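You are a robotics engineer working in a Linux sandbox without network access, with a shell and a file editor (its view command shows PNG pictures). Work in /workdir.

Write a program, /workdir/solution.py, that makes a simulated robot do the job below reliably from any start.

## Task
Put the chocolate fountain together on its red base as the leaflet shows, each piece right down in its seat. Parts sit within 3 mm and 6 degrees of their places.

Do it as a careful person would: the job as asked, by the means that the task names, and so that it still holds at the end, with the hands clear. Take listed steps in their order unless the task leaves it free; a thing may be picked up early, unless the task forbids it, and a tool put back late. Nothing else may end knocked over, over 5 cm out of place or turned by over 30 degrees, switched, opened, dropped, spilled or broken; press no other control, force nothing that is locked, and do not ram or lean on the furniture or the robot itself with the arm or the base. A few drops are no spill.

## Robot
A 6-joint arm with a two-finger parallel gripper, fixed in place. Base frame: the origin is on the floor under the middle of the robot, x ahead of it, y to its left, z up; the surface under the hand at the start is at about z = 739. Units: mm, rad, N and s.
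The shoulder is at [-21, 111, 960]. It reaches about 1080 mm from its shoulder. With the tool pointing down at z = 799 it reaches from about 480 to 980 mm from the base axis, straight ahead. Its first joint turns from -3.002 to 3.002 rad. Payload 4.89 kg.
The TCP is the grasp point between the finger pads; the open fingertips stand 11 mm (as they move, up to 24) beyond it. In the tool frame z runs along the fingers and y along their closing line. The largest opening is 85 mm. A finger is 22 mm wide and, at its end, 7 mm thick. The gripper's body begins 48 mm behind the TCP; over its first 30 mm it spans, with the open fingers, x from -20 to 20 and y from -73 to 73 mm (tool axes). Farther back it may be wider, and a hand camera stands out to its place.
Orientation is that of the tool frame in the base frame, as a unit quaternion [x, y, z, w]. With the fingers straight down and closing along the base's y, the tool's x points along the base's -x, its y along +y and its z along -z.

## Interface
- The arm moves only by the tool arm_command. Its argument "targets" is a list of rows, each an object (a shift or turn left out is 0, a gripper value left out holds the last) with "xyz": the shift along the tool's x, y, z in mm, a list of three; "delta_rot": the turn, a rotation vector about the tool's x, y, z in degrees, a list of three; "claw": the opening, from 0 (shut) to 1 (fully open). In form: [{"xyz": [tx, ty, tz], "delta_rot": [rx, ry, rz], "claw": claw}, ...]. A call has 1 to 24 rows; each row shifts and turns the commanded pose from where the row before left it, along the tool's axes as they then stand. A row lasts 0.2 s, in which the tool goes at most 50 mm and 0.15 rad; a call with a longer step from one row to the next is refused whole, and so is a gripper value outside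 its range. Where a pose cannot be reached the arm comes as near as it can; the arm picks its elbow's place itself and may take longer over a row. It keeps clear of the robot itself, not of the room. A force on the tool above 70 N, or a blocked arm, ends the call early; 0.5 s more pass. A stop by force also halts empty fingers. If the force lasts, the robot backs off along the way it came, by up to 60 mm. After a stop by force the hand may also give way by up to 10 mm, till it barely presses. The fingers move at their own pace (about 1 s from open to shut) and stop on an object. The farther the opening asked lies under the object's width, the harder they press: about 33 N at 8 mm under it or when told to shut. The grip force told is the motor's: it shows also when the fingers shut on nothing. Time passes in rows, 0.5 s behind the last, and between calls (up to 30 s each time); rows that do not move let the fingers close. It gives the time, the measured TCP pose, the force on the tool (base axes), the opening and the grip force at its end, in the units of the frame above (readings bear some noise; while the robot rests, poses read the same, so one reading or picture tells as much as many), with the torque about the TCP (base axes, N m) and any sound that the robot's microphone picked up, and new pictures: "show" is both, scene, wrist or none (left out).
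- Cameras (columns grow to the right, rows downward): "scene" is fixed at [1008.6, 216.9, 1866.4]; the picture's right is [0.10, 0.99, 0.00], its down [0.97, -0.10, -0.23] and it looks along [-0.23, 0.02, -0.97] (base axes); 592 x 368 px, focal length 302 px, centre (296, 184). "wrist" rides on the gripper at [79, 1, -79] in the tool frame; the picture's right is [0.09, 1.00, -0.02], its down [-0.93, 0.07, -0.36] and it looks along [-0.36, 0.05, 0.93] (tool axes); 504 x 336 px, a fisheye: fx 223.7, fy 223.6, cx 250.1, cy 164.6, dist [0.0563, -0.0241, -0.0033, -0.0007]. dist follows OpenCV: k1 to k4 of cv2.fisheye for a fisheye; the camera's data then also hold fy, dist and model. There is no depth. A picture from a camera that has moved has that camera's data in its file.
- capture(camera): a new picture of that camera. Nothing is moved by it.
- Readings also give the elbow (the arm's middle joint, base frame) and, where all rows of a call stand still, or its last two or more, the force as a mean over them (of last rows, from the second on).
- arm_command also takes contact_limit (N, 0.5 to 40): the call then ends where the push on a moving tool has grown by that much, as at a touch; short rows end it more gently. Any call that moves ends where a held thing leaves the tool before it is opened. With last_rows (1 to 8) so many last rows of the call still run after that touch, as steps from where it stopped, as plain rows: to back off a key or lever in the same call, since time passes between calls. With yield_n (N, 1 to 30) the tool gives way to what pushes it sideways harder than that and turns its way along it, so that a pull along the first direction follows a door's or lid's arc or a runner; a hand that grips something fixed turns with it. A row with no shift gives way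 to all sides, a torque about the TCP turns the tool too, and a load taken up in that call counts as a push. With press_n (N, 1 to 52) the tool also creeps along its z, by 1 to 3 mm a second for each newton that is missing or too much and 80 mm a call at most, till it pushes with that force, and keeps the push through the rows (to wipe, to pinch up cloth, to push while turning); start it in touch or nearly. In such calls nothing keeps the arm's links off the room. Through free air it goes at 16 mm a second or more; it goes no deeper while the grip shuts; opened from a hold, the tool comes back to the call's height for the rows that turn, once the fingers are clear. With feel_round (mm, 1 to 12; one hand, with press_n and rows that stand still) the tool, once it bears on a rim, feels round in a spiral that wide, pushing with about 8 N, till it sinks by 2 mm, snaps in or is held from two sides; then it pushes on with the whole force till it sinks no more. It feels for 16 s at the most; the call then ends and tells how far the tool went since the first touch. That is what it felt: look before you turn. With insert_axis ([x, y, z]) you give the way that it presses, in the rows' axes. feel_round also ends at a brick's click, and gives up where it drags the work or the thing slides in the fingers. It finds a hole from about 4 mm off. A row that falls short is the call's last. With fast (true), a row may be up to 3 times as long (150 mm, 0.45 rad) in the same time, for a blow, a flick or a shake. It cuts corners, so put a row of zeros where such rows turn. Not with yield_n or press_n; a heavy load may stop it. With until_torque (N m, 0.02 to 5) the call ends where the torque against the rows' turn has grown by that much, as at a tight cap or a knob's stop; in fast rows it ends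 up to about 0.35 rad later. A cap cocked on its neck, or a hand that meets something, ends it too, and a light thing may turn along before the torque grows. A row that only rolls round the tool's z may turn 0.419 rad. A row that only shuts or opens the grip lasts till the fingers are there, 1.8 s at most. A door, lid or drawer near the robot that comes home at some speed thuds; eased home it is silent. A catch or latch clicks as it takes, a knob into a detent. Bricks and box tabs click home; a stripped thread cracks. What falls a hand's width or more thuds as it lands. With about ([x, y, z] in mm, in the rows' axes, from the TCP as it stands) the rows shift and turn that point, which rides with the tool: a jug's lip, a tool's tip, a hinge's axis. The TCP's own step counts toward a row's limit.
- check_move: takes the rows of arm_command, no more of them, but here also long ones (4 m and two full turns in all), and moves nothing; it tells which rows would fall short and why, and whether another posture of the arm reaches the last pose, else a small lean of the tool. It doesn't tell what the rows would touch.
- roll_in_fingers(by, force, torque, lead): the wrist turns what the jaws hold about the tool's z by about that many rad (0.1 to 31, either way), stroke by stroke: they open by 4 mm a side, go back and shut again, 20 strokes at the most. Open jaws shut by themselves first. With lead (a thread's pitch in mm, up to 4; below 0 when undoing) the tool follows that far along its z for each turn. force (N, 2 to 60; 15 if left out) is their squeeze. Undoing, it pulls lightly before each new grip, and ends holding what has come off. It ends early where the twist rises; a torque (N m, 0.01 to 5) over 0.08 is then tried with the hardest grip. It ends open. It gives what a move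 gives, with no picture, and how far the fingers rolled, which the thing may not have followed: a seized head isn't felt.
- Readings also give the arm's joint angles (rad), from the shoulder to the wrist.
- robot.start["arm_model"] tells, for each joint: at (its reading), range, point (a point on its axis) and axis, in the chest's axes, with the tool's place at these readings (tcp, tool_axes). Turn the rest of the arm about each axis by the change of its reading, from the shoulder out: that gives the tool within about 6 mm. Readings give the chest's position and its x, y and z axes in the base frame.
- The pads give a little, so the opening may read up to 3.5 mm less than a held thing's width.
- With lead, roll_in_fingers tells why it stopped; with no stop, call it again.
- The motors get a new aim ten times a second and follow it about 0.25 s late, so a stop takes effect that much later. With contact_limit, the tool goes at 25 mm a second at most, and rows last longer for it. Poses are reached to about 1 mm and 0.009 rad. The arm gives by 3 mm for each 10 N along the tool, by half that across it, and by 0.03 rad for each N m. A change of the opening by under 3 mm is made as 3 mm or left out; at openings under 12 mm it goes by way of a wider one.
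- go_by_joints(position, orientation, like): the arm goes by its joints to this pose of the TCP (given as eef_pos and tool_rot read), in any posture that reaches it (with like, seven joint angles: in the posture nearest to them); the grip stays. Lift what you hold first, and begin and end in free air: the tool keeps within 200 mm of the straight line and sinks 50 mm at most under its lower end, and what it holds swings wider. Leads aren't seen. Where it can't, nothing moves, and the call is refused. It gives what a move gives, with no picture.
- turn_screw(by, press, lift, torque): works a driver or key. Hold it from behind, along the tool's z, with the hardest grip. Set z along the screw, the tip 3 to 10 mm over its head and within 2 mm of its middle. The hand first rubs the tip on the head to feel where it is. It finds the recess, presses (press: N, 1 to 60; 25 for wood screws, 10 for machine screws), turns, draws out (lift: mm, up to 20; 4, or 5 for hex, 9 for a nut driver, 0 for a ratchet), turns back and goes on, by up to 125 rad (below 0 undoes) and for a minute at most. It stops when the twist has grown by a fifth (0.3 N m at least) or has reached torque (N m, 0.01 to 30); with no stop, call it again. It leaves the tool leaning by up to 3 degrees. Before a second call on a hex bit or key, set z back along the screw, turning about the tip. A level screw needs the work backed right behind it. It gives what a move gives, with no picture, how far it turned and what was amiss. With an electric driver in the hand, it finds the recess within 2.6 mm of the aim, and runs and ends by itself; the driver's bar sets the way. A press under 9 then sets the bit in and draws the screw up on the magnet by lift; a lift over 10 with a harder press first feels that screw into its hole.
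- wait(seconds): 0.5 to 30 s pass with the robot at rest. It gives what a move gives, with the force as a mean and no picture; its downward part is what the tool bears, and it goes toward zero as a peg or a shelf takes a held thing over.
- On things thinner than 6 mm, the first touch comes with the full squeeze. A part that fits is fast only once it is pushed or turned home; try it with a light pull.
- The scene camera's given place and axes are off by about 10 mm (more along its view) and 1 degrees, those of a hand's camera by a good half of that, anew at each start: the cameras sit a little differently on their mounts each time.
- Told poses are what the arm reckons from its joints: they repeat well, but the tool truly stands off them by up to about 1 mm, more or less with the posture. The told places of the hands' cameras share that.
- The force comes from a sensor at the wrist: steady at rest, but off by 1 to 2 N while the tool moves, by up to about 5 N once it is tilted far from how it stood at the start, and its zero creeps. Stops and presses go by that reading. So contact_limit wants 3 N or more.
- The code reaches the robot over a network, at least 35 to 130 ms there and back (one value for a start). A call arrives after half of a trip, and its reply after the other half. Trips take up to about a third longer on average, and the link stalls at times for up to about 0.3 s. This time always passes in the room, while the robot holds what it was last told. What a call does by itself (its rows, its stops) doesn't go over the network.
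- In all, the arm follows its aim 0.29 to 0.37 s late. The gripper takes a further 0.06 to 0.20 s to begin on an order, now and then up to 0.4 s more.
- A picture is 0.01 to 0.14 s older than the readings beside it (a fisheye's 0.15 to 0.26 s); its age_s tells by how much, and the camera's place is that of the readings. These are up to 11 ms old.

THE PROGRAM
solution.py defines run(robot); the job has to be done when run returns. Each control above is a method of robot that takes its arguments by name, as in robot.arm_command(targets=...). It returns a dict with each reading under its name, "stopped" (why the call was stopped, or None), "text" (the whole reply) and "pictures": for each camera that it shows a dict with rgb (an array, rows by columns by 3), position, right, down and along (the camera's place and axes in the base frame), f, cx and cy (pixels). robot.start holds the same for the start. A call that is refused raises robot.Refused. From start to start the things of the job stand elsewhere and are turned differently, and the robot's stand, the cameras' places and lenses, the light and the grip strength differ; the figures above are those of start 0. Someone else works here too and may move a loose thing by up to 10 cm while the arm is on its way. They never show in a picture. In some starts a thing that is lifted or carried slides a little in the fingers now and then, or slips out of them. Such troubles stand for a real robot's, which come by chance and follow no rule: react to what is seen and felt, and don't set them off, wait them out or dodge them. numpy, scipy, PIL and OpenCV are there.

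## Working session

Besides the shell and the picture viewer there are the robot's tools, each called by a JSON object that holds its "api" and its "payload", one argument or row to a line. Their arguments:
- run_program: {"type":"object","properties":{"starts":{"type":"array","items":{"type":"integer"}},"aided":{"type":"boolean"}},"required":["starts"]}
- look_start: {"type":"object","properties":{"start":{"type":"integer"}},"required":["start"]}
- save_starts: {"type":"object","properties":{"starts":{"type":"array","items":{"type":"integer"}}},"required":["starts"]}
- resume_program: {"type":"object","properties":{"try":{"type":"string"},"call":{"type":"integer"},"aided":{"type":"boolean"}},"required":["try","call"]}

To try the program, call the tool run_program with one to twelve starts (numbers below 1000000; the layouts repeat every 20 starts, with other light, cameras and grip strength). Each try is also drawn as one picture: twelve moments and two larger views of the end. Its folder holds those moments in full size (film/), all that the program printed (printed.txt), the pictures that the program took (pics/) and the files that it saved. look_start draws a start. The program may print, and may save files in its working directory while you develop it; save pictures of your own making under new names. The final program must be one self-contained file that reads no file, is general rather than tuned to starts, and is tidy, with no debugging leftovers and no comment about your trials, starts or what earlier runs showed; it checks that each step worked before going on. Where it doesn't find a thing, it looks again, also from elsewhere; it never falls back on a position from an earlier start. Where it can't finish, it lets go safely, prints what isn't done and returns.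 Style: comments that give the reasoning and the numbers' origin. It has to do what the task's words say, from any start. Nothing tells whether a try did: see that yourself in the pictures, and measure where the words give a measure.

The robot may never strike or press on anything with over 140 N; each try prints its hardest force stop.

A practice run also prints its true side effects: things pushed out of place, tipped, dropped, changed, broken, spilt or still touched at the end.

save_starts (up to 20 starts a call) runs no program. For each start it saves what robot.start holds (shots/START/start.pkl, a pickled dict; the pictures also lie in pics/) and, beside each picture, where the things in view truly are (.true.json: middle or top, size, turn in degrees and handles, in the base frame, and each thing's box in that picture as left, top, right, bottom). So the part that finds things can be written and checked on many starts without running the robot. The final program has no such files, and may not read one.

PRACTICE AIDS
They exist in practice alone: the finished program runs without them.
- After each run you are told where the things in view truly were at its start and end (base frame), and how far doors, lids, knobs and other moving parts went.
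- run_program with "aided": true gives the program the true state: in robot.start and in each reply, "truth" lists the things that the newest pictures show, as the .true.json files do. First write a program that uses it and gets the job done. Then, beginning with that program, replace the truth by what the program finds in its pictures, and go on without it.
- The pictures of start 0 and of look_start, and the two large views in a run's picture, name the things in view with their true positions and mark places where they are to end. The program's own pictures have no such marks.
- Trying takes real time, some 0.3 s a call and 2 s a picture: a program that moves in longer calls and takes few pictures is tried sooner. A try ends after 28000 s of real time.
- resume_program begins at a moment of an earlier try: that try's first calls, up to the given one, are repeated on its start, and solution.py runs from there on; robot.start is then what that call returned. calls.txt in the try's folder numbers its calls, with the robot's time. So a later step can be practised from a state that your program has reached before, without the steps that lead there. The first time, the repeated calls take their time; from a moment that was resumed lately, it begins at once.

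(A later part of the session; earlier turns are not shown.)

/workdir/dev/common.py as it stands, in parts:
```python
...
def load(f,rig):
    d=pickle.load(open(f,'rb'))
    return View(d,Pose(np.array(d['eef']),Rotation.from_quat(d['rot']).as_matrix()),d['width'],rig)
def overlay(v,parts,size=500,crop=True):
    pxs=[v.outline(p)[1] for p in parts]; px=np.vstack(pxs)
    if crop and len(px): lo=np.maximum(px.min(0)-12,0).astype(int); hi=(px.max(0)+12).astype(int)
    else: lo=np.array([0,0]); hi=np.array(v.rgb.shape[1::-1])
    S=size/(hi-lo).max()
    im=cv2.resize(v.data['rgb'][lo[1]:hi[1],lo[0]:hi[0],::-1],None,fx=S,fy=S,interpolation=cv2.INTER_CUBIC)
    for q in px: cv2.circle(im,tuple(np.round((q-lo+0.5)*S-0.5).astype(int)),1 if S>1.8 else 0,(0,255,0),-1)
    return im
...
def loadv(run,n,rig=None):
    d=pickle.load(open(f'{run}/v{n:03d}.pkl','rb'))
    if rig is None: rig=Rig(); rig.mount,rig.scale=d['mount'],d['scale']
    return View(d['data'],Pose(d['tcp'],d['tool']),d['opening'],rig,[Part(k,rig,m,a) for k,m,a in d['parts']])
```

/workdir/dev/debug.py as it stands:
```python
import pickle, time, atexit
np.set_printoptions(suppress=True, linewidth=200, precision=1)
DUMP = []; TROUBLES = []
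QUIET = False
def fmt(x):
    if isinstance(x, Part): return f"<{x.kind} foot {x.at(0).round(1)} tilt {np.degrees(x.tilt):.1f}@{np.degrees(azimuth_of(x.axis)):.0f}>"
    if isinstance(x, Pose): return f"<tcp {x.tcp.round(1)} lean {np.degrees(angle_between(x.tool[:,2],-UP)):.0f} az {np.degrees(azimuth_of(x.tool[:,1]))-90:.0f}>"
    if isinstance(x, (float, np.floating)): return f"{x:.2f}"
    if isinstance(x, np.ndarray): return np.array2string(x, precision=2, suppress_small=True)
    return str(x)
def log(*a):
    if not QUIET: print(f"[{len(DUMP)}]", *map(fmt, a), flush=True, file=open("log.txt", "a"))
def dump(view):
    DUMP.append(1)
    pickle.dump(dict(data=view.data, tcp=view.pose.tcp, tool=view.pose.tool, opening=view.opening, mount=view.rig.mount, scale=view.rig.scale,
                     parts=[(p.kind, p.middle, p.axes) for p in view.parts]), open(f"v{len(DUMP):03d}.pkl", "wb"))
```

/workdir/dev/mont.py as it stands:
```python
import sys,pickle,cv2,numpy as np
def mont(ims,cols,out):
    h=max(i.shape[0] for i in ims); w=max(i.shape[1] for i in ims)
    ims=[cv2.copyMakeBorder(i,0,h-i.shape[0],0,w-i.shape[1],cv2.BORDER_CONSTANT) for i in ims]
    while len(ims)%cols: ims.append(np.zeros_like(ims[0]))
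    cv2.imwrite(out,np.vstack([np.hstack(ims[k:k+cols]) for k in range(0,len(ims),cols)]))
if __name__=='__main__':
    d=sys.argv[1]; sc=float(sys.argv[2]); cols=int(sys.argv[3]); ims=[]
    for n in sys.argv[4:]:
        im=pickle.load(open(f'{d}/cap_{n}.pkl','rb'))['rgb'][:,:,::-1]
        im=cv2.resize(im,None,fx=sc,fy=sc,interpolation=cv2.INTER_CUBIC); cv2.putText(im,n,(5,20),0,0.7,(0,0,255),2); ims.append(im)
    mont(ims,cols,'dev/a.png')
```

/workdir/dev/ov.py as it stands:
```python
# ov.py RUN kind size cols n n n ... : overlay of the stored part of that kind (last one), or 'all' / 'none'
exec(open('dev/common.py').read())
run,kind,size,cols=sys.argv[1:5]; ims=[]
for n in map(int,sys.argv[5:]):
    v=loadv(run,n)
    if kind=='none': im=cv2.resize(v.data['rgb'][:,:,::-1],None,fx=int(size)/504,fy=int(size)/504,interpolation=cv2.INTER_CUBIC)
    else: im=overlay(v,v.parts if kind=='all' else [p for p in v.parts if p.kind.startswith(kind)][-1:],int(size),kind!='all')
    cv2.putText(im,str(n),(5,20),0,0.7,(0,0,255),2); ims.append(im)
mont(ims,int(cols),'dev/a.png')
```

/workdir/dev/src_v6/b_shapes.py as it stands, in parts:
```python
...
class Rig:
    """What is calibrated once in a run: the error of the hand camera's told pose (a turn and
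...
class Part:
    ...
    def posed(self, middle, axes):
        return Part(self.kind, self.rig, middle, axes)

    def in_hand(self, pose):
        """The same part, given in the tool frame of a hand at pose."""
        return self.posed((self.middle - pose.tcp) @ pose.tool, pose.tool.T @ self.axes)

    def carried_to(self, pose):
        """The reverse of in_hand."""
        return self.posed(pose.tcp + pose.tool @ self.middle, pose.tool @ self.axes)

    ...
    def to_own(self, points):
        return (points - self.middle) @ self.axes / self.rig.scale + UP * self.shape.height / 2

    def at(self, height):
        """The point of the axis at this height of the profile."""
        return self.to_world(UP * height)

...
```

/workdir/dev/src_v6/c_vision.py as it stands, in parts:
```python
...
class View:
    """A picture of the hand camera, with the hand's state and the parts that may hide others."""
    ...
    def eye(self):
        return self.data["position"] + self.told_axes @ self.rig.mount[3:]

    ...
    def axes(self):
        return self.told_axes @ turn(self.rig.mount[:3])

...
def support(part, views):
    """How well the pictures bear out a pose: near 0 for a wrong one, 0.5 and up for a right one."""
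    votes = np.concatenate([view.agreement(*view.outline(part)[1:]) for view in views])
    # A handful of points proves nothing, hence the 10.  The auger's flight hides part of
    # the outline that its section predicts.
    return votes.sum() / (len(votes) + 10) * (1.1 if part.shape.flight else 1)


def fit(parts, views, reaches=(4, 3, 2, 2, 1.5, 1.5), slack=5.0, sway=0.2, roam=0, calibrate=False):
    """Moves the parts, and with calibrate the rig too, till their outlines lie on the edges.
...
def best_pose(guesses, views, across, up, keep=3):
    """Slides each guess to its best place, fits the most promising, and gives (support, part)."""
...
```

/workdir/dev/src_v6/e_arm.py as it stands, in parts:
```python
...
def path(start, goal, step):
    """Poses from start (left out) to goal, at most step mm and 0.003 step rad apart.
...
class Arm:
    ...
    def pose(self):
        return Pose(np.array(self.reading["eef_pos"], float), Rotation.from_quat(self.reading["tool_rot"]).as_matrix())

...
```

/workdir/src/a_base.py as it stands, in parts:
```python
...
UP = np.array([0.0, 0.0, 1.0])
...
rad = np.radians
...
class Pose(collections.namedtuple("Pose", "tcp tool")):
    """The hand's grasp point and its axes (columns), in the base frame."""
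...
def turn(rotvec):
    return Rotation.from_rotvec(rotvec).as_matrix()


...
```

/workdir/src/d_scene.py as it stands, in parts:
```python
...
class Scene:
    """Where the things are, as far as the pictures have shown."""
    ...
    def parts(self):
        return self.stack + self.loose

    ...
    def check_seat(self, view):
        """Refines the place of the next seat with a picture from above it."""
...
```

```bash
cd /workdir && cat > dev/t_z.py <<'E'
import re,glob,collections,numpy as np
np.set_printoptions(suppress=True,precision=2,linewidth=200)
num=lambda s:[float(x) for x in re.findall(r'-?\d+\.?\d*',s)]
D=collections.defaultdict(list); S=collections.defaultdict(list)
for run in sorted(glob.glob('runs/02[0-8]*')):
    try: L=open(run+'/log.txt').read().splitlines()
    except: continue
    last={}
    for i,l in enumerate(L):
        if 'released' in l:
            t=l[l.rindex('<')+1:]; k=t[:t.index(' foot')]; last[k]=np.array(num(t[t.index('foot'):])[:4])
        if ' seen ' in l and 'fountain' in L[i-1]:
            t=l[l.rindex('<')+1:]; k=t[:t.index(' foot')]; v=np.array(num(t[t.index('foot'):])[:4])
            if k in last: D[k].append(np.r_[v[:3]-last[k][:3],last[k][3],v[3]]); last[k]=v
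        if 'SEATED?' in l:
            k=l.split('SEATED? ')[1].split(' [')[0]; S[k].append(num(l.split('SEATED? ')[1])[3:7])
for k,v in D.items(): v=np.array(v); print(k,len(v),'mean',v.mean(0),'sd',v.std(0),'max',abs(v).max(0))
for k,v in S.items(): v=np.array(v); print('S',k,len(v),'z pct',np.percentile(v[:,2],[0,5,50,95,100]),'tilt',np.percentile(v[:,3],[50,95,100]))
E
python3 dev/t_z.py; cat runs/027_start8166/printed.txt; ls runs/027_start8166 runs/027_start8166/pics | head -30
```

```text
basin 71 mean [0.31 0.01 0.09 0.11 0.2 ] sd [2.38 0.16 0.77 0.07 0.66] max [20.2  1.3  6.5  0.3  5.7]
column piece 82 mean [-0.1   0.03  0.01  0.97  0.99] sd [0.75 0.22 0.18 0.61 1.06] max [5.4 1.3 1.2 3.4 8.9]
large tier 29 mean [ 0.15  0.03 -0.02  0.36  0.38] sd [0.2  0.08 0.05 0.3  0.34] max [0.7 0.2 0.2 1.7 2. ]
medium tier 24 mean [-0.12 -0.02 -0.03  0.33  0.33] sd [0.22 0.08 0.06 0.24 0.27] max [0.5 0.2 0.2 1.1 1.2]
small tier 23 mean [ 0.11 -0.   -0.05  0.5   0.52] sd [0.25 0.13 0.06 0.26 0.32] max [0.7 0.4 0.1 1.1 1.6]
S basin 64 z pct [-4.53 -0.28  0.55  1.08  1.24] tilt [0.12 0.21 0.31]
S auger 57 z pct [-1.58 -1.32  0.16  1.09  1.74] tilt [0.41 1.2  2.26]
S column piece 143 z pct [-2.29 -1.   -0.27  0.2   0.75] tilt [0.88 2.28 3.39]
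S large tier 51 z pct [-0.01  0.11  0.65  1.34  1.42] tilt [0.24 0.65 1.72]
S medium tier 48 z pct [-0.08  0.15  0.51  0.81  1.19] tilt [0.27 0.78 1.1 ]
S small tier 40 z pct [-0.05  0.21  0.83  1.2   1.39] tilt [0.45 0.96 1.07]
S crown 39 z pct [-0.65 -0.52 -0.19  0.13  0.39] tilt [0.57 1.34 1.47]
Trouble: the medium tier does not go into its seat.
Trouble: the medium tier does not go into its seat.
Trouble: the medium tier does not go into its seat.
Trouble: the medium tier does not go into its seat.
Trouble: the medium tier does not go into its seat.
Trouble: the medium tier does not go into its seat.
Trouble: the medium tier does not go into its seat.
Trouble: the medium tier does not go into its seat.
Trouble: there is no clear way for the arm.
Trouble: the medium tier does not go into its seat.
Not done: putting on the medium tier, putting on the column piece, putting on the small tier, putting on the crown, the last check.
runs/027_start8166:
calls.txt
film
film.png
pics
printed.txt
solution.py

runs/027_start8166/pics:
000_scene.json
000_scene.png
000_wrist.json
000_wrist.png
002_scene.json
002_scene.png
005_wrist.json
005_wrist.png
009_wrist.json
009_wrist.png
012_wrist.json
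012_wrist.png
016_wrist.json
016_wrist.png
019_wrist.json
019_wrist.png
023_wrist.json
023_wrist.png
026_wrist.json
026_wrist.png
030_wrist.json
```

```bash
cd /workdir && head -12 runs/027_start8166/calls.txt | cut -c1-400; wc -l runs/027_start8166/calls.txt; cat runs/027_start8166/pics/030_wrist.json; ls runs/027_start8166/pics/*.png | wc -l
```

```text
1 1.1 s arm_command
2 1.3 s capture
3 3.7 s arm_command
4 4.8 s wait
5 5.0 s capture
6 6.8 s arm_command
7 7.9 s wait
8 8.0 s capture
9 9.8 s arm_command
10 10.9 s wait
11 11.1 s capture
12 12.9 s arm_command
1917 runs/027_start8166/calls.txt
{"position": [741.0, 22.9, 1060.4], "right": [-0.0924, 0.9944, 0.0517], "down": [0.9191, 0.0652, 0.3884], "along": [0.3829, 0.0834, -0.9201], "f": 210.4, "cx": 254.3, "cy": 170.0, "fy": 210.3, "dist": [0.0775, -0.013, -0.0023, -0.0012], "model": "fisheye", "age_s": 0.179}429
```

```bash
cd /workdir && cat > dev/t_8166.py <<'E'
exec(open('dev/common.py').read())
QUIET=True
run='runs/027_start8166'
ref=loadv('runs/028_start8166',1)
camT=(ref.data['position']-ref.pose.tcp)@ref.pose.tool; camR=ref.pose.tool.T@ref.told_axes
sc=pickle.load(open('runs/028_start8166/scene.pkl','rb'))
rig=Rig(); rig.mount,rig.scale=sc['mount'],sc['scale']
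files=sorted(glob.glob(run+'/pics/*_wrist.json'),key=lambda f:int(os.path.basename(f).split('_')[0]))
def lv(i,opening=36):
    d=json.load(open(files[i])); d={k:np.array(v) if isinstance(v,list) else v for k,v in d.items()}
    d['rgb']=cv2.imread(files[i][:-4]+'png')[:,:,::-1].copy()
    u,_,v=np.linalg.svd(np.column_stack([d[k] for k in('right','down','along')])); tool=u@v@camR.T
    return View(d,Pose(d['position']-tool@camT,tool),opening,rig)
if __name__=='__main__':
    print(sc['parts'][0],rig.scale)
    for i in range(58,110): print(i,os.path.basename(files[i]),fmt(lv(i).pose))
E
python3 dev/t_8166.py; grep -n "SEATED\|released" runs/028_start8166/log.txt | cut -c1-200
```

```text
('base', array([818.78, 103.7 , 785.01]), array([[ 1.  ,  0.03,  0.01],
       [-0.03,  1.  , -0.  ],
       [-0.01,  0.  ,  1.  ]])) 0.989777190739951
58 220_wrist.json <tcp [ 810.8  102.7 1023.6] lean 43 az 7>
59 225_wrist.json <tcp [810.7 102.8 919. ] lean 43 az 7>
60 228_wrist.json <tcp [810.9 102.8 901.6] lean 42 az 7>
61 231_wrist.json <tcp [811.4 102.5 888.5] lean 43 az 7>
62 234_wrist.json <tcp [811.4 102.5 888.4] lean 43 az 7>
63 238_wrist.json <tcp [781.   98.6 921.9] lean 43 az 7>
64 241_wrist.json <tcp [ 762.9 -112.2 1088.8] lean 14 az -8>
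65 245_wrist.json <tcp [ 757.3 -118.9  852.9] lean 41 az 51>
66 248_wrist.json <tcp [ 757.9 -119.1  807. ] lean 42 az 51>
67 252_wrist.json <tcp [ 757.8 -119.2  783.3] lean 42 az 51>
68 255_wrist.json <tcp [ 757.8 -119.1  783.3] lean 42 az 51>
69 259_wrist.json <tcp [ 757.5 -118.8  853.4] lean 42 az 51>
70 264_wrist.json <tcp [ 810.   102.1 1049.8] lean 42 az 8>
71 267_wrist.json <tcp [ 810.6  102.2 1030.8] lean 42 az 7>
72 270_wrist.json <tcp [ 811.3  103.5 1015.6] lean 42 az 8>
73 273_wrist.json <tcp [812.5 103.3 947.6] lean 39 az 8>
74 276_wrist.json <tcp [812.6 102.8 923.3] lean 39 az 7>
75 280_wrist.json <tcp [812.5 102.5 908.7] lean 38 az 8>
76 283_wrist.json <tcp [811.8 102.2 908.1] lean 38 az 8>
77 286_wrist.json <tcp [784.7  98.9 943. ] lean 38 az 8>
78 289_wrist.json <tcp [ 730.7  241.8 1089.2] lean 14 az 18>
79 293_wrist.json <tcp [864.  289.8 859.4] lean 42 az -10>
80 297_wrist.json <tcp [863.9 289.3 816.8] lean 41 az -10>
81 300_wrist.json <tcp [863.8 289.1 791. ] lean 41 az -10>
82 303_wrist.json <tcp [863.7 289.1 791. ] lean 41 az -10>
83 307_wrist.json <tcp [863.2 288.5 861.7] lean 41 az -10>
84 313_wrist.json <tcp [ 811.5  103.2 1057.9] lean 41 az 7>
85 316_wrist.json <tcp [ 811.   102.3 1037.9] lean 41 az 7>
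86 319_wrist.json <tcp [ 811.1  102.2 1022.8] lean 41 az 7>
87 322_wrist.json <tcp [810.2 102.2 964.4] lean 41 az 7>
88 325_wrist.json <tcp [810.6 102.3 948.1] lean 41 az 7>
89 330_wrist.json <tcp [810.1 102.1 935.4] lean 42 az 7>
90 336_wrist.json <tcp [812.  102.7 935.9] lean 41 az 7>
91 342_wrist.json <tcp [810.6 103.9 935.8] lean 42 az 7>
92 349_wrist.json <tcp [809.7 103.9 935.6] lean 42 az 7>
93 355_wrist.json <tcp [808.3 102.5 935.4] lean 42 az 7>
94 361_wrist.json <tcp [809.5 101.5 935.4] lean 42 az 8>
95 368_wrist.json <tcp [810.9 101.2 935.8] lean 42 az 7>
96 373_wrist.json <tcp [809.4 102.5 935.1] lean 43 az 7>
97 379_wrist.json <tcp [810.5 102.4 934.7] lean 43 az 7>
98 385_wrist.json <tcp [810.9 102.5 935.1] lean 43 az 7>
99 392_wrist.json <tcp [810.7 102.6 935.1] lean 43 az 7>
100 398_wrist.json <tcp [809.2 102.7 934.7] lean 44 az 7>
101 404_wrist.json <tcp [810.1 102.  935. ] lean 43 az 7>
102 411_wrist.json <tcp [809.4 101.8 935. ] lean 43 az 8>
103 417_wrist.json <tcp [810.1 101.7 934.8] lean 43 az 8>
104 423_wrist.json <tcp [809.9 102.3 935. ] lean 43 az 8>
105 430_wrist.json <tcp [810.  103.1 934.8] lean 44 az 7>
106 436_wrist.json <tcp [809.5 103.7 935. ] lean 45 az 7>
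107 442_wrist.json <tcp [808.5 103.  934.8] lean 45 az 7>
108 448_wrist.json <tcp [807.5 102.3 934.7] lean 46 az 8>
109 455_wrist.json <tcp [808.7 101.4 934.6] lean 46 az 8>
53:[23]   released <basin foot [818.7 103.5 802.1] tilt 0.2@-130> -> 0.77 <basin foot [818.4 103.5 802. ] tilt 0.1@-12>
54:[23] SEATED? basin [-0.53 -0.23  1.02] [-0.49 -0.24  1.02] 0.12 t 131.30
72:[35]   released <auger foot [817.8 103.7 811. ] tilt 0.1@9> -> 0.62 <auger foot [817.9 103.7 811.3] tilt 0.3@179>
73:[35] SEATED? auger [-0.55  0.23  0.18] [-0.96  0.24  0.18] 0.29 t 190.90
93:[49]   released <column piece foot [818.4 103.4 818.4] tilt 0.7@3> -> 0.72 <column piece foot [818.6 103.3 818.2] tilt 1.6@4>
94:[49] SEATED? column piece [ 0.17 -0.09 -0.95] [ 0.74 -0.06 -0.96] 1.62 t 258.60
115:[63]   released <large tier foot [818.1 103.7 842.7] tilt 0.2@112> -> 0.56 <large tier foot [818.  103.5 842.6] tilt 0.2@16>
116:[63] SEATED? large tier [0.12 0.2  0.75] [0.19 0.22 0.75] 0.24 t 329.60
138:[77]   released <column piece foot [817.7 103.2 869. ] tilt 0.6@12> -> 0.81 <column piece foot [818.1 103.5 868.8] tilt 2.4@6>
139:[77] SEATED? column piece [-0.22  0.   -0.25] [ 0.61  0.09 -0.27] 2.36 t 397.20
160:[91]   released <medium tier foot [818.7 103.6 893.8] tilt 0.6@47> -> 0.62 <medium tier foot [818.1 103.4 893.7] tilt 1.1@35>
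161:[91] SEATED? medium tier [-0.93 -0.24  1.2 ] [-0.65 -0.05  1.19] 1.10 t 463.10
182:[105]   released <column piece foot [818.6 103.4 919.8] tilt 0.9@6> -> 0.81 <column piece foot [818.6 103.9 919.7] tilt 0.9@25>
183:[105] SEATED? column piece [-0.03  0.19 -0.47] [ 0.25  0.32 -0.47] 0.89 t 524.90
204:[119]   released <small tier foot [818.5 103.6 944.6] tilt 0.3@59> -> 0.65 <small tier foot [818.4 103.7 944.6] tilt 0.7@34>
205:[119] SEATED? small tier [-0.18 -0.33  1.18] [ 0.   -0.2   1.18] 0.72 t 595.30
222:[131]   released <crown foot [818.3 104.4 971. ] tilt 0.4@20> -> 0.70 <crown foot [817.9 104.  970.9] tilt 1.4@9>
223:[131] SEATED? crown [-0.92  0.17 -0.37] [-0.56  0.23 -0.37] 1.41 t 655.90
```

```bash
cd /workdir && cat > dev/t_8166b.py <<'E'
__name__='x'
exec(open('dev/t_8166.py').read())
st=loadv('runs/028_start8166',93,rig).parts[:7]
print([fmt(p) for p in st])
ims=[]
col=st[5]
for i in (72,73,74,75):
    pass
vs=[lv(76,56),lv(77,56)]
for v in vs: v.parts=st[:5]
for dz in range(-9,10,3):
    s,p=best_pose([col.posed(col.middle+UP*dz,np.eye(3))],vs,4,4); print(dz,round(s,2),fmt(p))
ims+=[overlay(v,[col],330) for v in vs]
v=lv(89); v.parts=st[:6]
s,p=best_pose([st[6]],[v],4,4); print('tier at 89',s,fmt(p)); held=p.in_hand(v.pose); print(held.at(0),held.axis)
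ims.append(overlay(v,[p],330))
for i in (82,83,84,85,86,87,88):
    v=lv(i); v.parts=st[:6]; s,p=best_pose([held.carried_to(v.pose)],[v],4,4); h=p.in_hand(v.pose); print(i,round(s,2),h.at(0),h.axis)
v=lv(84); v.parts=st[:6]+[held.carried_to(v.pose)]
S=Scene(); S.rig=rig; S.stack=st[:6]; QUIET=False
log=lambda *a: print(*map(fmt,a))
col.views=vs
ims.append(overlay(v,st[:6],330))
S.check_seat(v)
mont(ims,4,'dev/a.png')
E
python3 dev/t_8166b.py
```

```text
['<base foot [818.4 103.8 745.3] tilt 0.6@-14>', '<basin foot [818.4 103.4 802. ] tilt 0.1@14>', '<auger foot [817.9 103.7 811.3] tilt 0.3@179>', '<column piece foot [817.1 103.3 818.1] tilt 2.1@6>', '<large tier foot [818.3 103.5 842.5] tilt 0.1@40>', '<column piece foot [817.9 103.5 868.8] tilt 2.6@7>', '<medium tier foot [818.1 103.4 893.7] tilt 1.1@35>']
-9 0.29 <column piece foot [818.4 103.3 862.7] tilt 0.6@101>
-6 0.77 <column piece foot [818.1 103.4 868.6] tilt 3.1@12>
-3 0.83 <column piece foot [818.5 103.5 869.3] tilt 0.8@36>
0 0.83 <column piece foot [818.5 103.5 869.3] tilt 0.8@35>
3 0.83 <column piece foot [818.5 103.5 869.3] tilt 0.8@35>
6 0.75 <column piece foot [817.6 103.3 870.5] tilt 1.6@161>
9 0.36 <column piece foot [817.2 103.  874.4] tilt 2.5@43>
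tier at 89 0.6257826658715551 <medium tier foot [818.1 103.2 893. ] tilt 0.4@-163>
[22.5   0.2  36.87] [-0.67 -0.   -0.75]
82 0.61 [24.18 -0.04 39.3 ] [-0.66 -0.01 -0.75]
83 0.71 [25.42  0.17 39.49] [-0.68 -0.   -0.73]
84 0.66 [24.46  0.05 39.13] [-0.66 -0.   -0.75]
85 0.68 [24.53  0.06 39.13] [-0.66 -0.   -0.75]
86 0.67 [24.29  0.07 39.17] [-0.65 -0.   -0.76]
87 0.65 [24.48  0.14 39.37] [-0.66 -0.   -0.76]
88 0.62 [24.34  0.09 39.31] [-0.65  0.   -0.76]
  fountain basin 0.77 [-1.02 -0.15 -0.  ]
  seen <column piece foot [817.7 103.4 869.5] tilt 1.2@25> 0.46
```

View /workdir/dev/a.png

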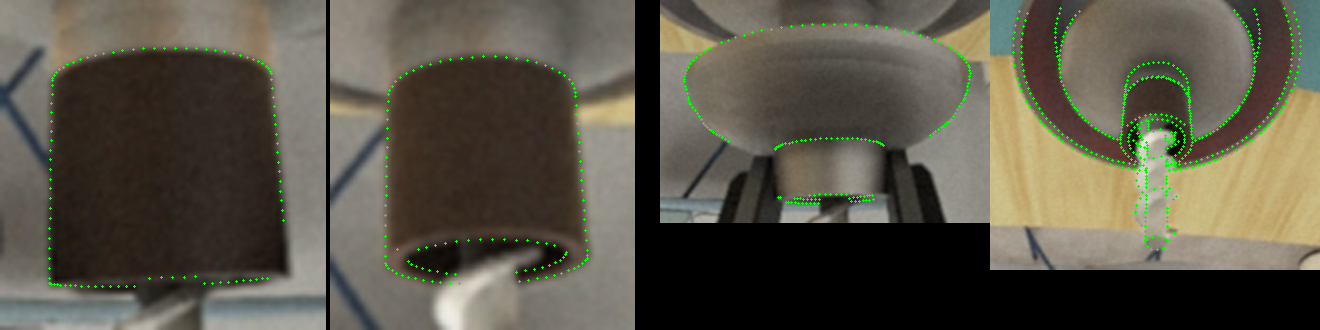

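```bash
cd /workdir && cat > dev/t_z2.py <<'E'
import re,glob,collections,numpy as np
np.set_printoptions(suppress=True,precision=2,linewidth=200)
num=lambda s:[float(x) for x in re.findall(r'-?\d+\.?\d*',s)]
D=collections.defaultdict(list)
for run in sorted(glob.glob('runs/02[0-8]*')):
    try: L=open(run+'/log.txt').read().splitlines()
    except: continue
    n=0
    for i,l in enumerate(L):
        if 'SEATED?' in l:
            k=l.split('SEATED? ')[1].split(' [')[0]; off=num(l.split('SEATED? ')[1])[5]
            a,b=[num(t)[:3] for t in L[i-1].split('foot')[1:]]
            if 'TROUBLE' not in (L[i+1] if i+1<len(L) else ''): n+=1
            D[(n,k)].append((off,b[2]-a[2]))
            if abs(off)>1.45 or abs(b[2]-a[2])>1.2: print(run,l[:6],k,'seen-nominal',off,'seen-held',round(b[2]-a[2],2))
for k,v in sorted(D.items()):
    v=np.array(v)
    if len(v)>5: print(k,len(v),np.median(v,0),v.std(0))
E
python3 dev/t_z2.py
```

```text
runs/020_start45 [35] S auger seen-nominal 1.74 seen-held 1.2
runs/020_start49 [35] S auger seen-nominal 1.61 seen-held 0.7
runs/020_start55 [93] S column piece seen-nominal -2.0 seen-held -2.0
runs/020_start55 [112]  column piece seen-nominal -2.28 seen-held -2.2
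runs/020_start55 [131]  column piece seen-nominal -2.29 seen-held -2.3
runs/021_start61 [89] S column piece seen-nominal -1.52 seen-held -0.8Traceback (most recent call last):
  File "/workdir/dev/t_z2.py", line 12, in <module>
    a,b=[num(t)[:3] for t in L[i-1].split('foot')[1:]]
    ^^^
ValueError: not enough values to unpack (expected 2, got 0)
```

```bash
cd /workdir && python3 dev/ov.py runs/028_start12250 all 640 3 27 28 29 30 31 32 && cp dev/a.png dev/b.png
```

```text
(no output)
```

View /workdir/dev/b.png

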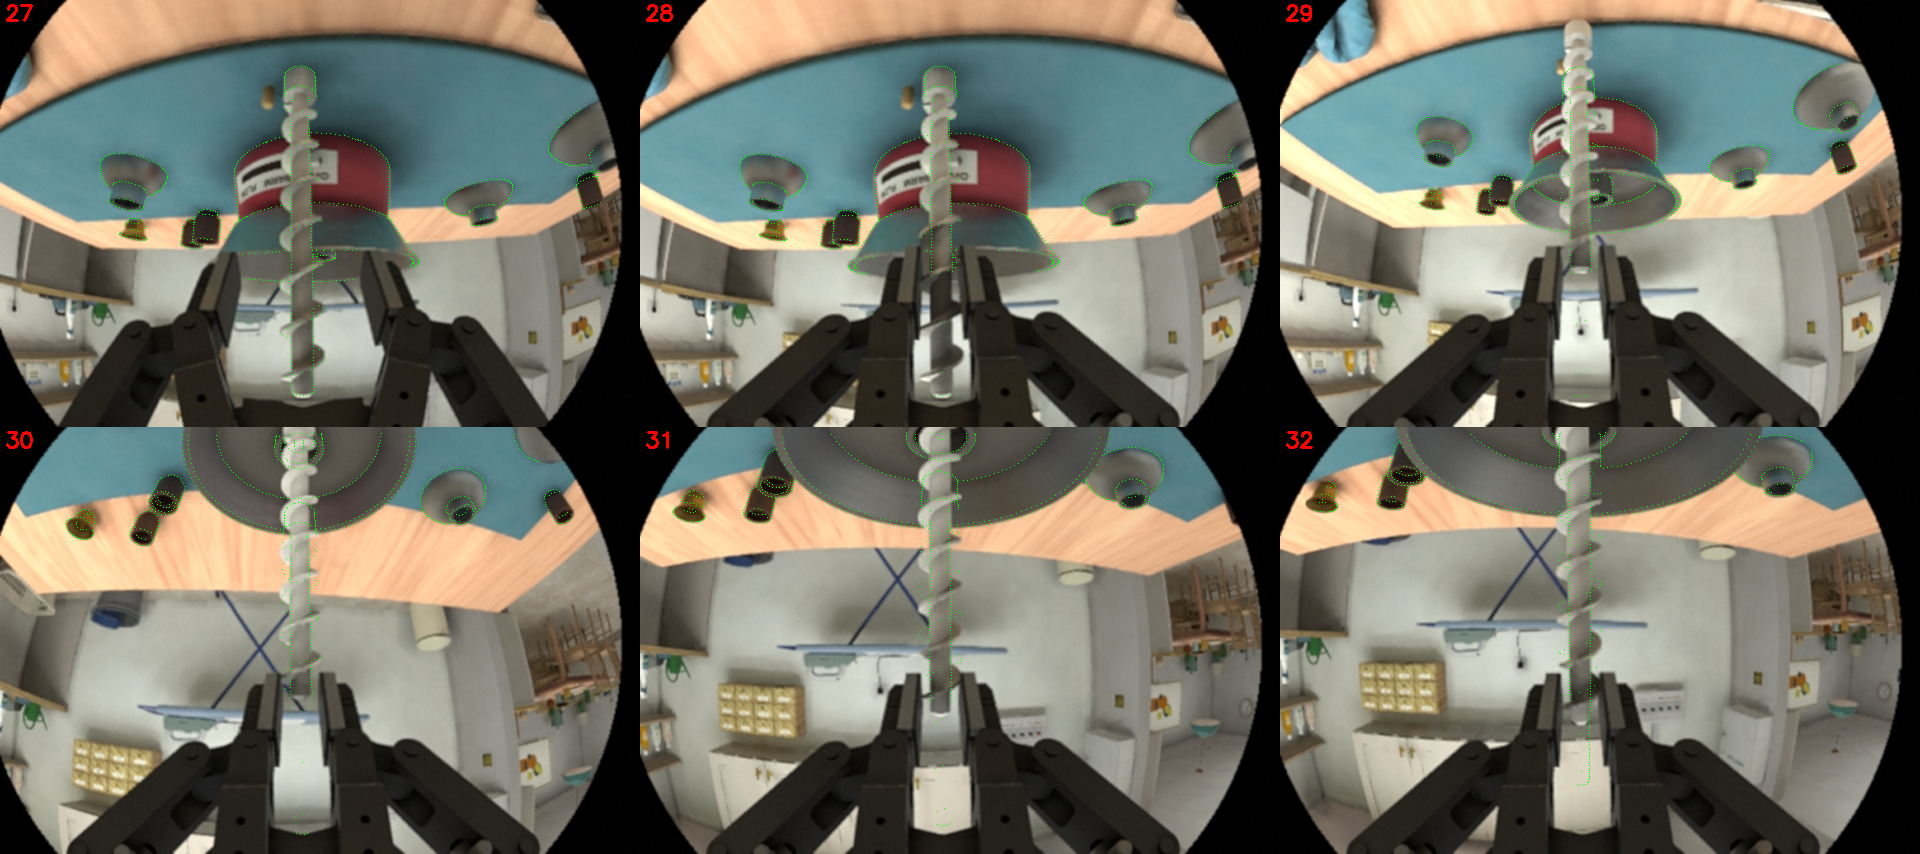

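```bash
cd /workdir && sed -i "s/if 'SEATED?' in l:/if 'SEATED?' in l and 'released' in L[i-1]:/" dev/t_z2.py && python3 dev/t_z2.py; cat > dev/t_pitch.py <<'E'
exec(open('dev/common.py').read())
QUIET=True
from multiprocessing import Pool
def one(run):
    out=[]
    try: L=open(run+'/log.txt').read().splitlines()
    except: return out
    for l in [l for l in L if ' held ' in l and '<auger' in l][:6]:
        n=int(l[1:l.index(']')]); v=loadv(run,n)
        if not os.path.exists(f'{run}/v{n+1:03d}.pkl'): continue
        w=loadv(run,n+1,v.rig)
        if w.parts[-1].kind!='auger' or w.opening>25: continue
        p=w.parts[-1].in_hand(w.pose).carried_to(v.pose); v.parts=v.parts[:-1]
        s=[]
        for k in (-2,-1,0,1,2,3):
            q=p.posed(p.middle-p.axis*k*138/7.02*v.rig.scale,p.axes); fit([q],[v]); s.append(support(q,[v]))
        out.append((run,n,np.array(s),p.to_own(v.pose.tcp+v.pose.tool[:,2]*12)[2]))
    return out
with Pool(2) as p: R=[x for o in p.imap(one,sorted(glob.glob('runs/02[3-8]*'))) for x in o]
M=np.array([r[2]-r[2][2] for r in R]); print(len(M)); print(np.percentile(M,[0,10,50,90,97],axis=0))
for r in R:
    if np.delete(r[2],2).max()>r[2][2]-0.005: print(r[0],r[1],r[2],round(r[3]))
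E
python3 dev/t_pitch.py
```

```text
runs/020_start45 [35] S auger seen-nominal 1.74 seen-held 1.2
runs/020_start49 [35] S auger seen-nominal 1.61 seen-held 0.7
runs/020_start55 [93] S column piece seen-nominal -2.0 seen-held -2.0
runs/020_start55 [112]  column piece seen-nominal -2.28 seen-held -2.2
runs/020_start55 [131]  column piece seen-nominal -2.29 seen-held -2.3
runs/021_start61 [89] S column piece seen-nominal -1.52 seen-held -0.8
runs/023_start85 [35] S auger seen-nominal -1.45 seen-held -1.2
runs/023_start89 [35] S auger seen-nominal 0.75 seen-held 1.6
runs/024_start94 [35] S auger seen-nominal 0.73 seen-held 1.3
runs/025_start102 [54] S column piece seen-nominal -1.48 seen-held -1.5
runs/025_start104 [44] S auger seen-nominal -1.58 seen-held -0.5
runs/025_start104 [131]  column piece seen-nominal -1.32 seen-held -1.3
runs/026_start112 [37] S auger seen-nominal 0.65 seen-held 1.4
runs/028_start10208 [34] S basin seen-nominal -4.53 seen-held -2.6
runs/028_start10208 [52] S basin seen-nominal -4.3 seen-held -1.9
runs/028_start10208 [68] S basin seen-nominal -4.29 seen-held -2.6
(0, 'basin') 6 [-1.85 -0.95] [2.52 1.24]
(1, 'basin') 45 [0.55 0.  ] [0.33 0.16]
(2, 'auger') 43 [0.08 0.1 ] [0.85 0.65]
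(3, 'column piece') 39 [-0.61 -0.1 ] [0.4  0.32]
(4, 'large tier') 36 [ 0.63 -0.1 ] [0.3  0.13]
(5, 'column piece') 35 [-0.23 -0.2 ] [0.19 0.18]
(6, 'medium tier') 31 [ 0.54 -0.1 ] [0.23 0.16]
(7, 'column piece') 30 [-0.1 -0.1] [0.23 0.24]
(8, 'small tier') 30 [ 0.86 -0.1 ] [0.3  0.12]
(9, 'crown') 29 [-0.27 -0.1 ] [0.2  0.12]
171
[[-0.41 -0.27  0.   -0.41 -0.42 -0.55]
 [-0.35 -0.23  0.   -0.25 -0.36 -0.43]
 [-0.28 -0.17  0.   -0.18 -0.29 -0.33]
 [-0.19 -0.11  0.   -0.12 -0.21 -0.24]
 [-0.13 -0.05  0.   -0.1  -0.15 -0.17]]
runs/023_start83 28 [0.46 0.59 0.58 0.41 0.32 0.29] 115
runs/024_start95 28 [0.47 0.6  0.6  0.44 0.37 0.36] 114
runs/028_start12250 30 [0.31 0.34 0.48 0.53 0.55 0.57] 110
runs/028_start12250 31 [0.28 0.31 0.4  0.53 0.59 0.5 ] 120
runs/028_start12250 32 [0.31 0.39 0.49 0.5  0.43 0.38] 138
runs/028_start12250 33 [0.48 0.48 0.48 0.51 0.48 0.42] 135
```

```bash
cd /workdir && cat > dev/t_pitch2.py <<'E'
exec(open('dev/common.py').read())
QUIET=True
run='runs/028_start12250'
ims=[]
w=loadv(run,29); held0=w.parts[-1].in_hand(w.pose)
pivot=UP*12
for n in (29,30,31,32):
    v=loadv(run,n); v.parts=v.parts[:-1]; held=held0
    t0=time.time()
    guesses=[held.posed(pivot+t@(held.middle-held.axis*d-pivot),t@held.axes).carried_to(v.pose) for d in range(0,50,5) for t in [turn((0,a,0)) for a in rad(range(-21,22,7))]]
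    s,p=best_pose([best_pose(guesses,[v],3,3,keep=5)[1]],[v],3,3)
    h=p.in_hand(v.pose); print(n,round(s,2),fmt(p),h.to_own(pivot),time.time()-t0)
    ims.append(overlay(v,[p],500))
    guesses=[held.posed(pivot+t@(held.middle-held.axis*d-pivot)+np.cross((0,1,0),held.axis)*e,t@held.axes@turn(UP*rad(sp))).carried_to(v.pose) for d in range(20,60,5) for t in [turn((0,a,0)) for a in rad(range(-14,15,7))] for e in (-7,0,7) for sp in range(0,360,60)]
    s,p=best_pose([best_pose(guesses,[v],3,3,keep=15)[1]],[v],3,3)
    h=p.in_hand(v.pose); print(n,round(s,2),fmt(p),h.to_own(pivot),time.time()-t0)
    ims.append(overlay(v,[p],500))
mont(ims,8,'dev/a.png')
E
python3 dev/t_pitch2.py
```

```text
29 0.61 <auger foot [520.2 139.8 793.6] tilt 1.8@169> [ -5.42   1.17 148.84] 0.34819817543029785
29 0.68 <auger foot [521.3 139.6 775.1] tilt 2.1@169> [ -4.64   3.82 167.13] 2.5586001873016357
30 0.56 <auger foot [644.6 150.3 893.9] tilt 15.3@12> [ -1.2    1.44 147.67] 0.3607649803161621
30 0.59 <auger foot [641.1 149.5 879.8] tilt 16.5@12> [ -1.77   0.3  162.07] 2.665971517562866
31 0.6 <auger foot [652.4 151.5 825.7] tilt 13.2@12> [  2.59  -4.56 160.47] 0.3562483787536621
31 0.5 <auger foot [662.6 153.7 832.1] tilt 9.0@12> [ -2.28   1.37 152.57] 2.6240367889404297
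32 0.6 <auger foot [655.5 151.8 825.8] tilt 11.4@15> [  2.11  -4.45 154.86] 0.3514363765716553
32 0.34 <auger foot [681.9 157.6 827.7] tilt 1.7@170> [  1.61   2.86 150.84] 2.6289222240448
```

View /workdir/dev/a.png

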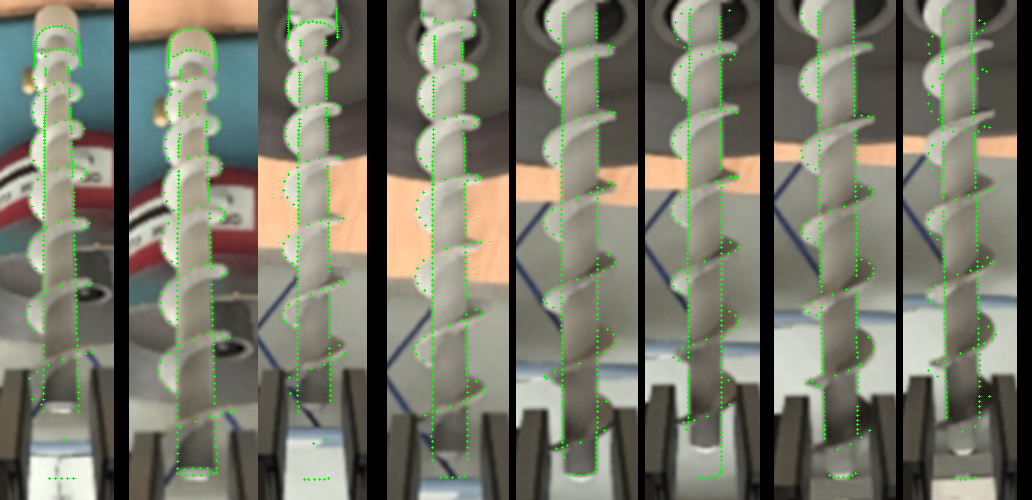

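```bash
cd /workdir && cat dev/t_plan.py; grep -v cand runs/028_start14292/log.txt | cut -c1-200 | grep -n "SLIP\|TROUBLE\|pick\|SEATED\|sound\|put down"; grep -v cand runs/028_start14292/log.txt | tail -12 | cut -c1-200
```

```text
exec(open('dev/common.py').read())
class Fake:
    def __init__(s,st): s.start=st
def setpose(arm,p,op): arm.reading=dict(eef_pos=p.tcp,tool_rot=Rotation.from_matrix(p.tool).as_quat(),grip_width=op)
def load_scene(d):
    D=pickle.load(open(d+'/scene.pkl','rb')); sc=Scene(); sc.rig.mount,sc.rig.scale=D['mount'],D['scale']; sc.fixtures=D['fixtures']
    P=[Part(k,sc.rig,m,a) for k,m,a in D['parts']]
    sc.stack,sc.loose=P[:1],P[1:]
    sc.overview=[load(f'{d}/cap_s{k}.pkl',sc.rig) for k in range(3)] if os.path.exists(d+'/cap_s0.pkl') else [loadv(d,k,sc.rig) for k in range(1,6)]
    sc.find_fixtures(sc.overview)
    return sc
for d in sys.argv[1:]:
    sc=load_scene(d); arm=Arm(Fake(pickle.load(open(d+'/start.pkl','rb'))),sc); pl=Planner(arm,sc); out=[]; t0=time.time()
    while len(sc.stack)<10:
        kind=STEPS[len(sc.stack)][0]
        f=pl.next_piece(sc.stack,sc.loose); sh=pl.shifting((p,sc.stack) for p in pl.choices(sc.stack,sc.loose)) if not f else pl.shifting(pl.stranded()) if kind=='auger' else None
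        if sh:
            p,ls,g=sh; sc.loose.remove(p); q=pl.resting(squared(p.in_hand(g)),sc.loose,ls,g.tcp); c=arm.clearance(g,open_width(p,g),sc.obstacles(sc.parts)); sc.loose.append(squared(p.in_hand(g)).carried_to(q)); out.append(f"SHIFT {fmt(p)} {fmt(g)} c{c:.0f} {fmt(sc.loose[-1])}"); continue
        if not f: out.append(kind+' NONE'); break
        part,g=f; sc.loose.remove(part)
        ob=sc.obstacles(sc.parts); held=part.in_hand(g); s=pl.seating(held,sc.stack,sc.loose)
        rel=lambda g:(np.degrees(azimuth_of(g.tool[:,1])-azimuth_of(g.tcp))-90+180)%360-180
        txt=f"{kind[:3]} r{level_length(part.middle):.0f} {np.degrees(np.arccos(-held.axis[2])):.0f} c{arm.clearance(g,open_width(part,g),ob):.0f}>{arm.clearance(s,open_width(part,g),ob):.0f}"
        try:
            az=azimuth_of(part.middle); top=raised(Pose(heading(az)*np.clip(level_length(part.middle),600,770),leaning(az,rad(-14))),HIGH)
            arm.held=None; sc.loose.append(part); arm.route(top,40); setpose(arm,top,56); r=arm.route(g.shifted(pl.way_up(part)[2]),40); sc.loose.remove(part)
            setpose(arm,g.shifted(pl.way_up(part)[2]),36); arm.held=held; h=s.shifted(UP*hover_height(sc.stack)); away=(arm.pose.tcp-s.tcp)*(1,1,0); b=s.shifted(sc.foot-seat_on(sc.stack).at(0)+UP*LIFT+unit(away)*min(level_length(away),220))
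            if arm.clearance(b,36,sc.obstacles(sc.parts),held)>20: r=arm.route(b,25); txt+=f" low{max(p.tcp[2] for p in r)-b.tcp[2]:.0f}"; setpose(arm,b,36)
            r=arm.route(h,25); txt+=f" n{len(r)}"
        except Trouble as e:
            txt+=' NOROUTE'
            if part in sc.loose: sc.loose.remove(part)
        setpose(arm,s.shifted(-45*s.tool[:,2]),56)
        out.append(txt)
        sc.stack.append(seat_on(sc.stack))
    print(d[-2:],round(time.time()-t0),' | '.join(out))
12:[12] pick <basin foot [630.5  37.2 759.7] tilt 0.6@102> <tcp [626.6  40.9 793.6] lean 26 az -41> gap 29.97
30:[23] SEATED? basin [-0.13  0.36  0.55] [-0.07  0.35  0.55] 0.19 t 130.40
31:[24] pick <auger foot [508.6 334.  759.4] tilt 0.0@64> <tcp [501.2 331.2 889.7] lean 42 az 22> gap 49.63
52:[37] SEATED? auger [-1.37 -0.24  0.27] [-1.3  -0.16  0.27] 0.07 t 190.70
53:[38] pick <column piece foot [632.9 819.7 759.4] tilt 2.1@86> <tcp [626.9 816.  798.4] lean 41 az 40> gap 20.87
58:[42]   SLIP at <tcp [626.1 814.2 868.2] lean 42 az 40> 3.10 stopped in row 9: the held thing left the tool; the commanded pose is now the measured one
59:[42] TROUBLE the column piece slipped out of the fingers
68:[51] pick <column piece foot [687.7 258.2 759.9] tilt 0.4@153> <tcp [694.9 255.3 798.7] lean 42 az -203> gap 21.86
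89:[64] SEATED? column piece [-0.48 -0.65 -0.74] [-0.2  -0.5  -0.74] 0.85 t 333.40
90:[65] pick <large tier foot [501.6 575.3 760. ] tilt 0.6@-163> <tcp [496.2 581.5 807.7] lean 42 az -53> gap 57.21
95:[69]   SLIP at <tcp [496.2 581.8 832.6] lean 42 az -52> 3.80 stopped in row 6: the held thing left the tool; the commanded pose is now the measured one
96:[69] TROUBLE the large tier slipped out of the fingers
105:[78] pick <large tier foot [501.2 574.7 759.9] tilt 0.4@-173> <tcp [499.7 582.6 807.7] lean 42 az -83> gap 60
126:[91] SEATED? large tier [ 0.   -0.26  0.12] [-0.06 -0.26  0.12] 0.18 t 477.30
127:[92] pick <column piece foot [749.2 126.7 759.7] tilt 0.7@150> <tcp [744.3 120.3 798.4] lean 42 az 55> gap 36.21
132:[96]   SLIP at <tcp [743.6 120.5 846.8] lean 42 az 55> 19.60 stopped in row 5: the held thing left the tool; the commanded pose is now the measured one
133:[96] TROUBLE the column piece slipped out of the fingers
140:[105] pick <column piece foot [748.8 126.9 759. ] tilt 2.5@-34> <tcp [746.7 133.2 798. ] lean 40 az -65> gap 40.66
161:[118] SEATED? column piece [-0.5  -0.21 -0.02] [-0.49 -0.14 -0.02] 0.20 t 613.80
162:[119] pick <medium tier foot [654.  655.  759.4] tilt 0.3@74> <tcp [646.2 657.  807.2] lean 42 az -12> gap 41.55
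168:[124]   SLIP at <tcp [643.8 642.9 945.7] lean 42 az 34> 1.80 stopped in row 5: the held thing left the tool; the commanded pose is now the measured one
169:[124] TROUBLE the medium tier slipped out of the fingers
175:[133] pick <medium tier foot [649.3 649.  759. ] tilt 0.7@83> <tcp [644.4 654.1 807.5] lean 34 az -42> gap 34.43
196:[146] SEATED? medium tier [0.1  0.   0.51] [0.15 0.04 0.51] 0.18 t 756.00
197:[153] TROUBLE the hand cannot get at the column piece
202:[168] TROUBLE the hand cannot get at the column piece
207:[183] TROUBLE the hand cannot get at the column piece
[146] SEATED? medium tier [0.1  0.   0.51] [0.15 0.04 0.51] 0.18 t 756.00
[153] TROUBLE the hand cannot get at the column piece
[158]   fountain basin 0.80 [ 0.32 -0.68 -0.  ]
[161]   stock <column piece foot [654.  855.1 767.3] tilt 90.6@56>
[161]   stock <small tier foot [615.4 210.4 759.7] tilt 0.5@84>
[161]   stock <crown foot [853.2  49.4 747.7] tilt 1.9@-43>
[168] TROUBLE the hand cannot get at the column piece
[173]   fountain basin 0.83 [ 0.34 -0.45 -0.  ]
[176]   stock <column piece foot [654.4 855.  767.1] tilt 90.4@56>
[176]   stock <crown foot [853.2  49.4 747.7] tilt 1.9@-43>
[176]   stock <small tier foot [615.4 210.4 759.7] tilt 0.5@84>
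[183] TROUBLE the hand cannot get at the column piece
```

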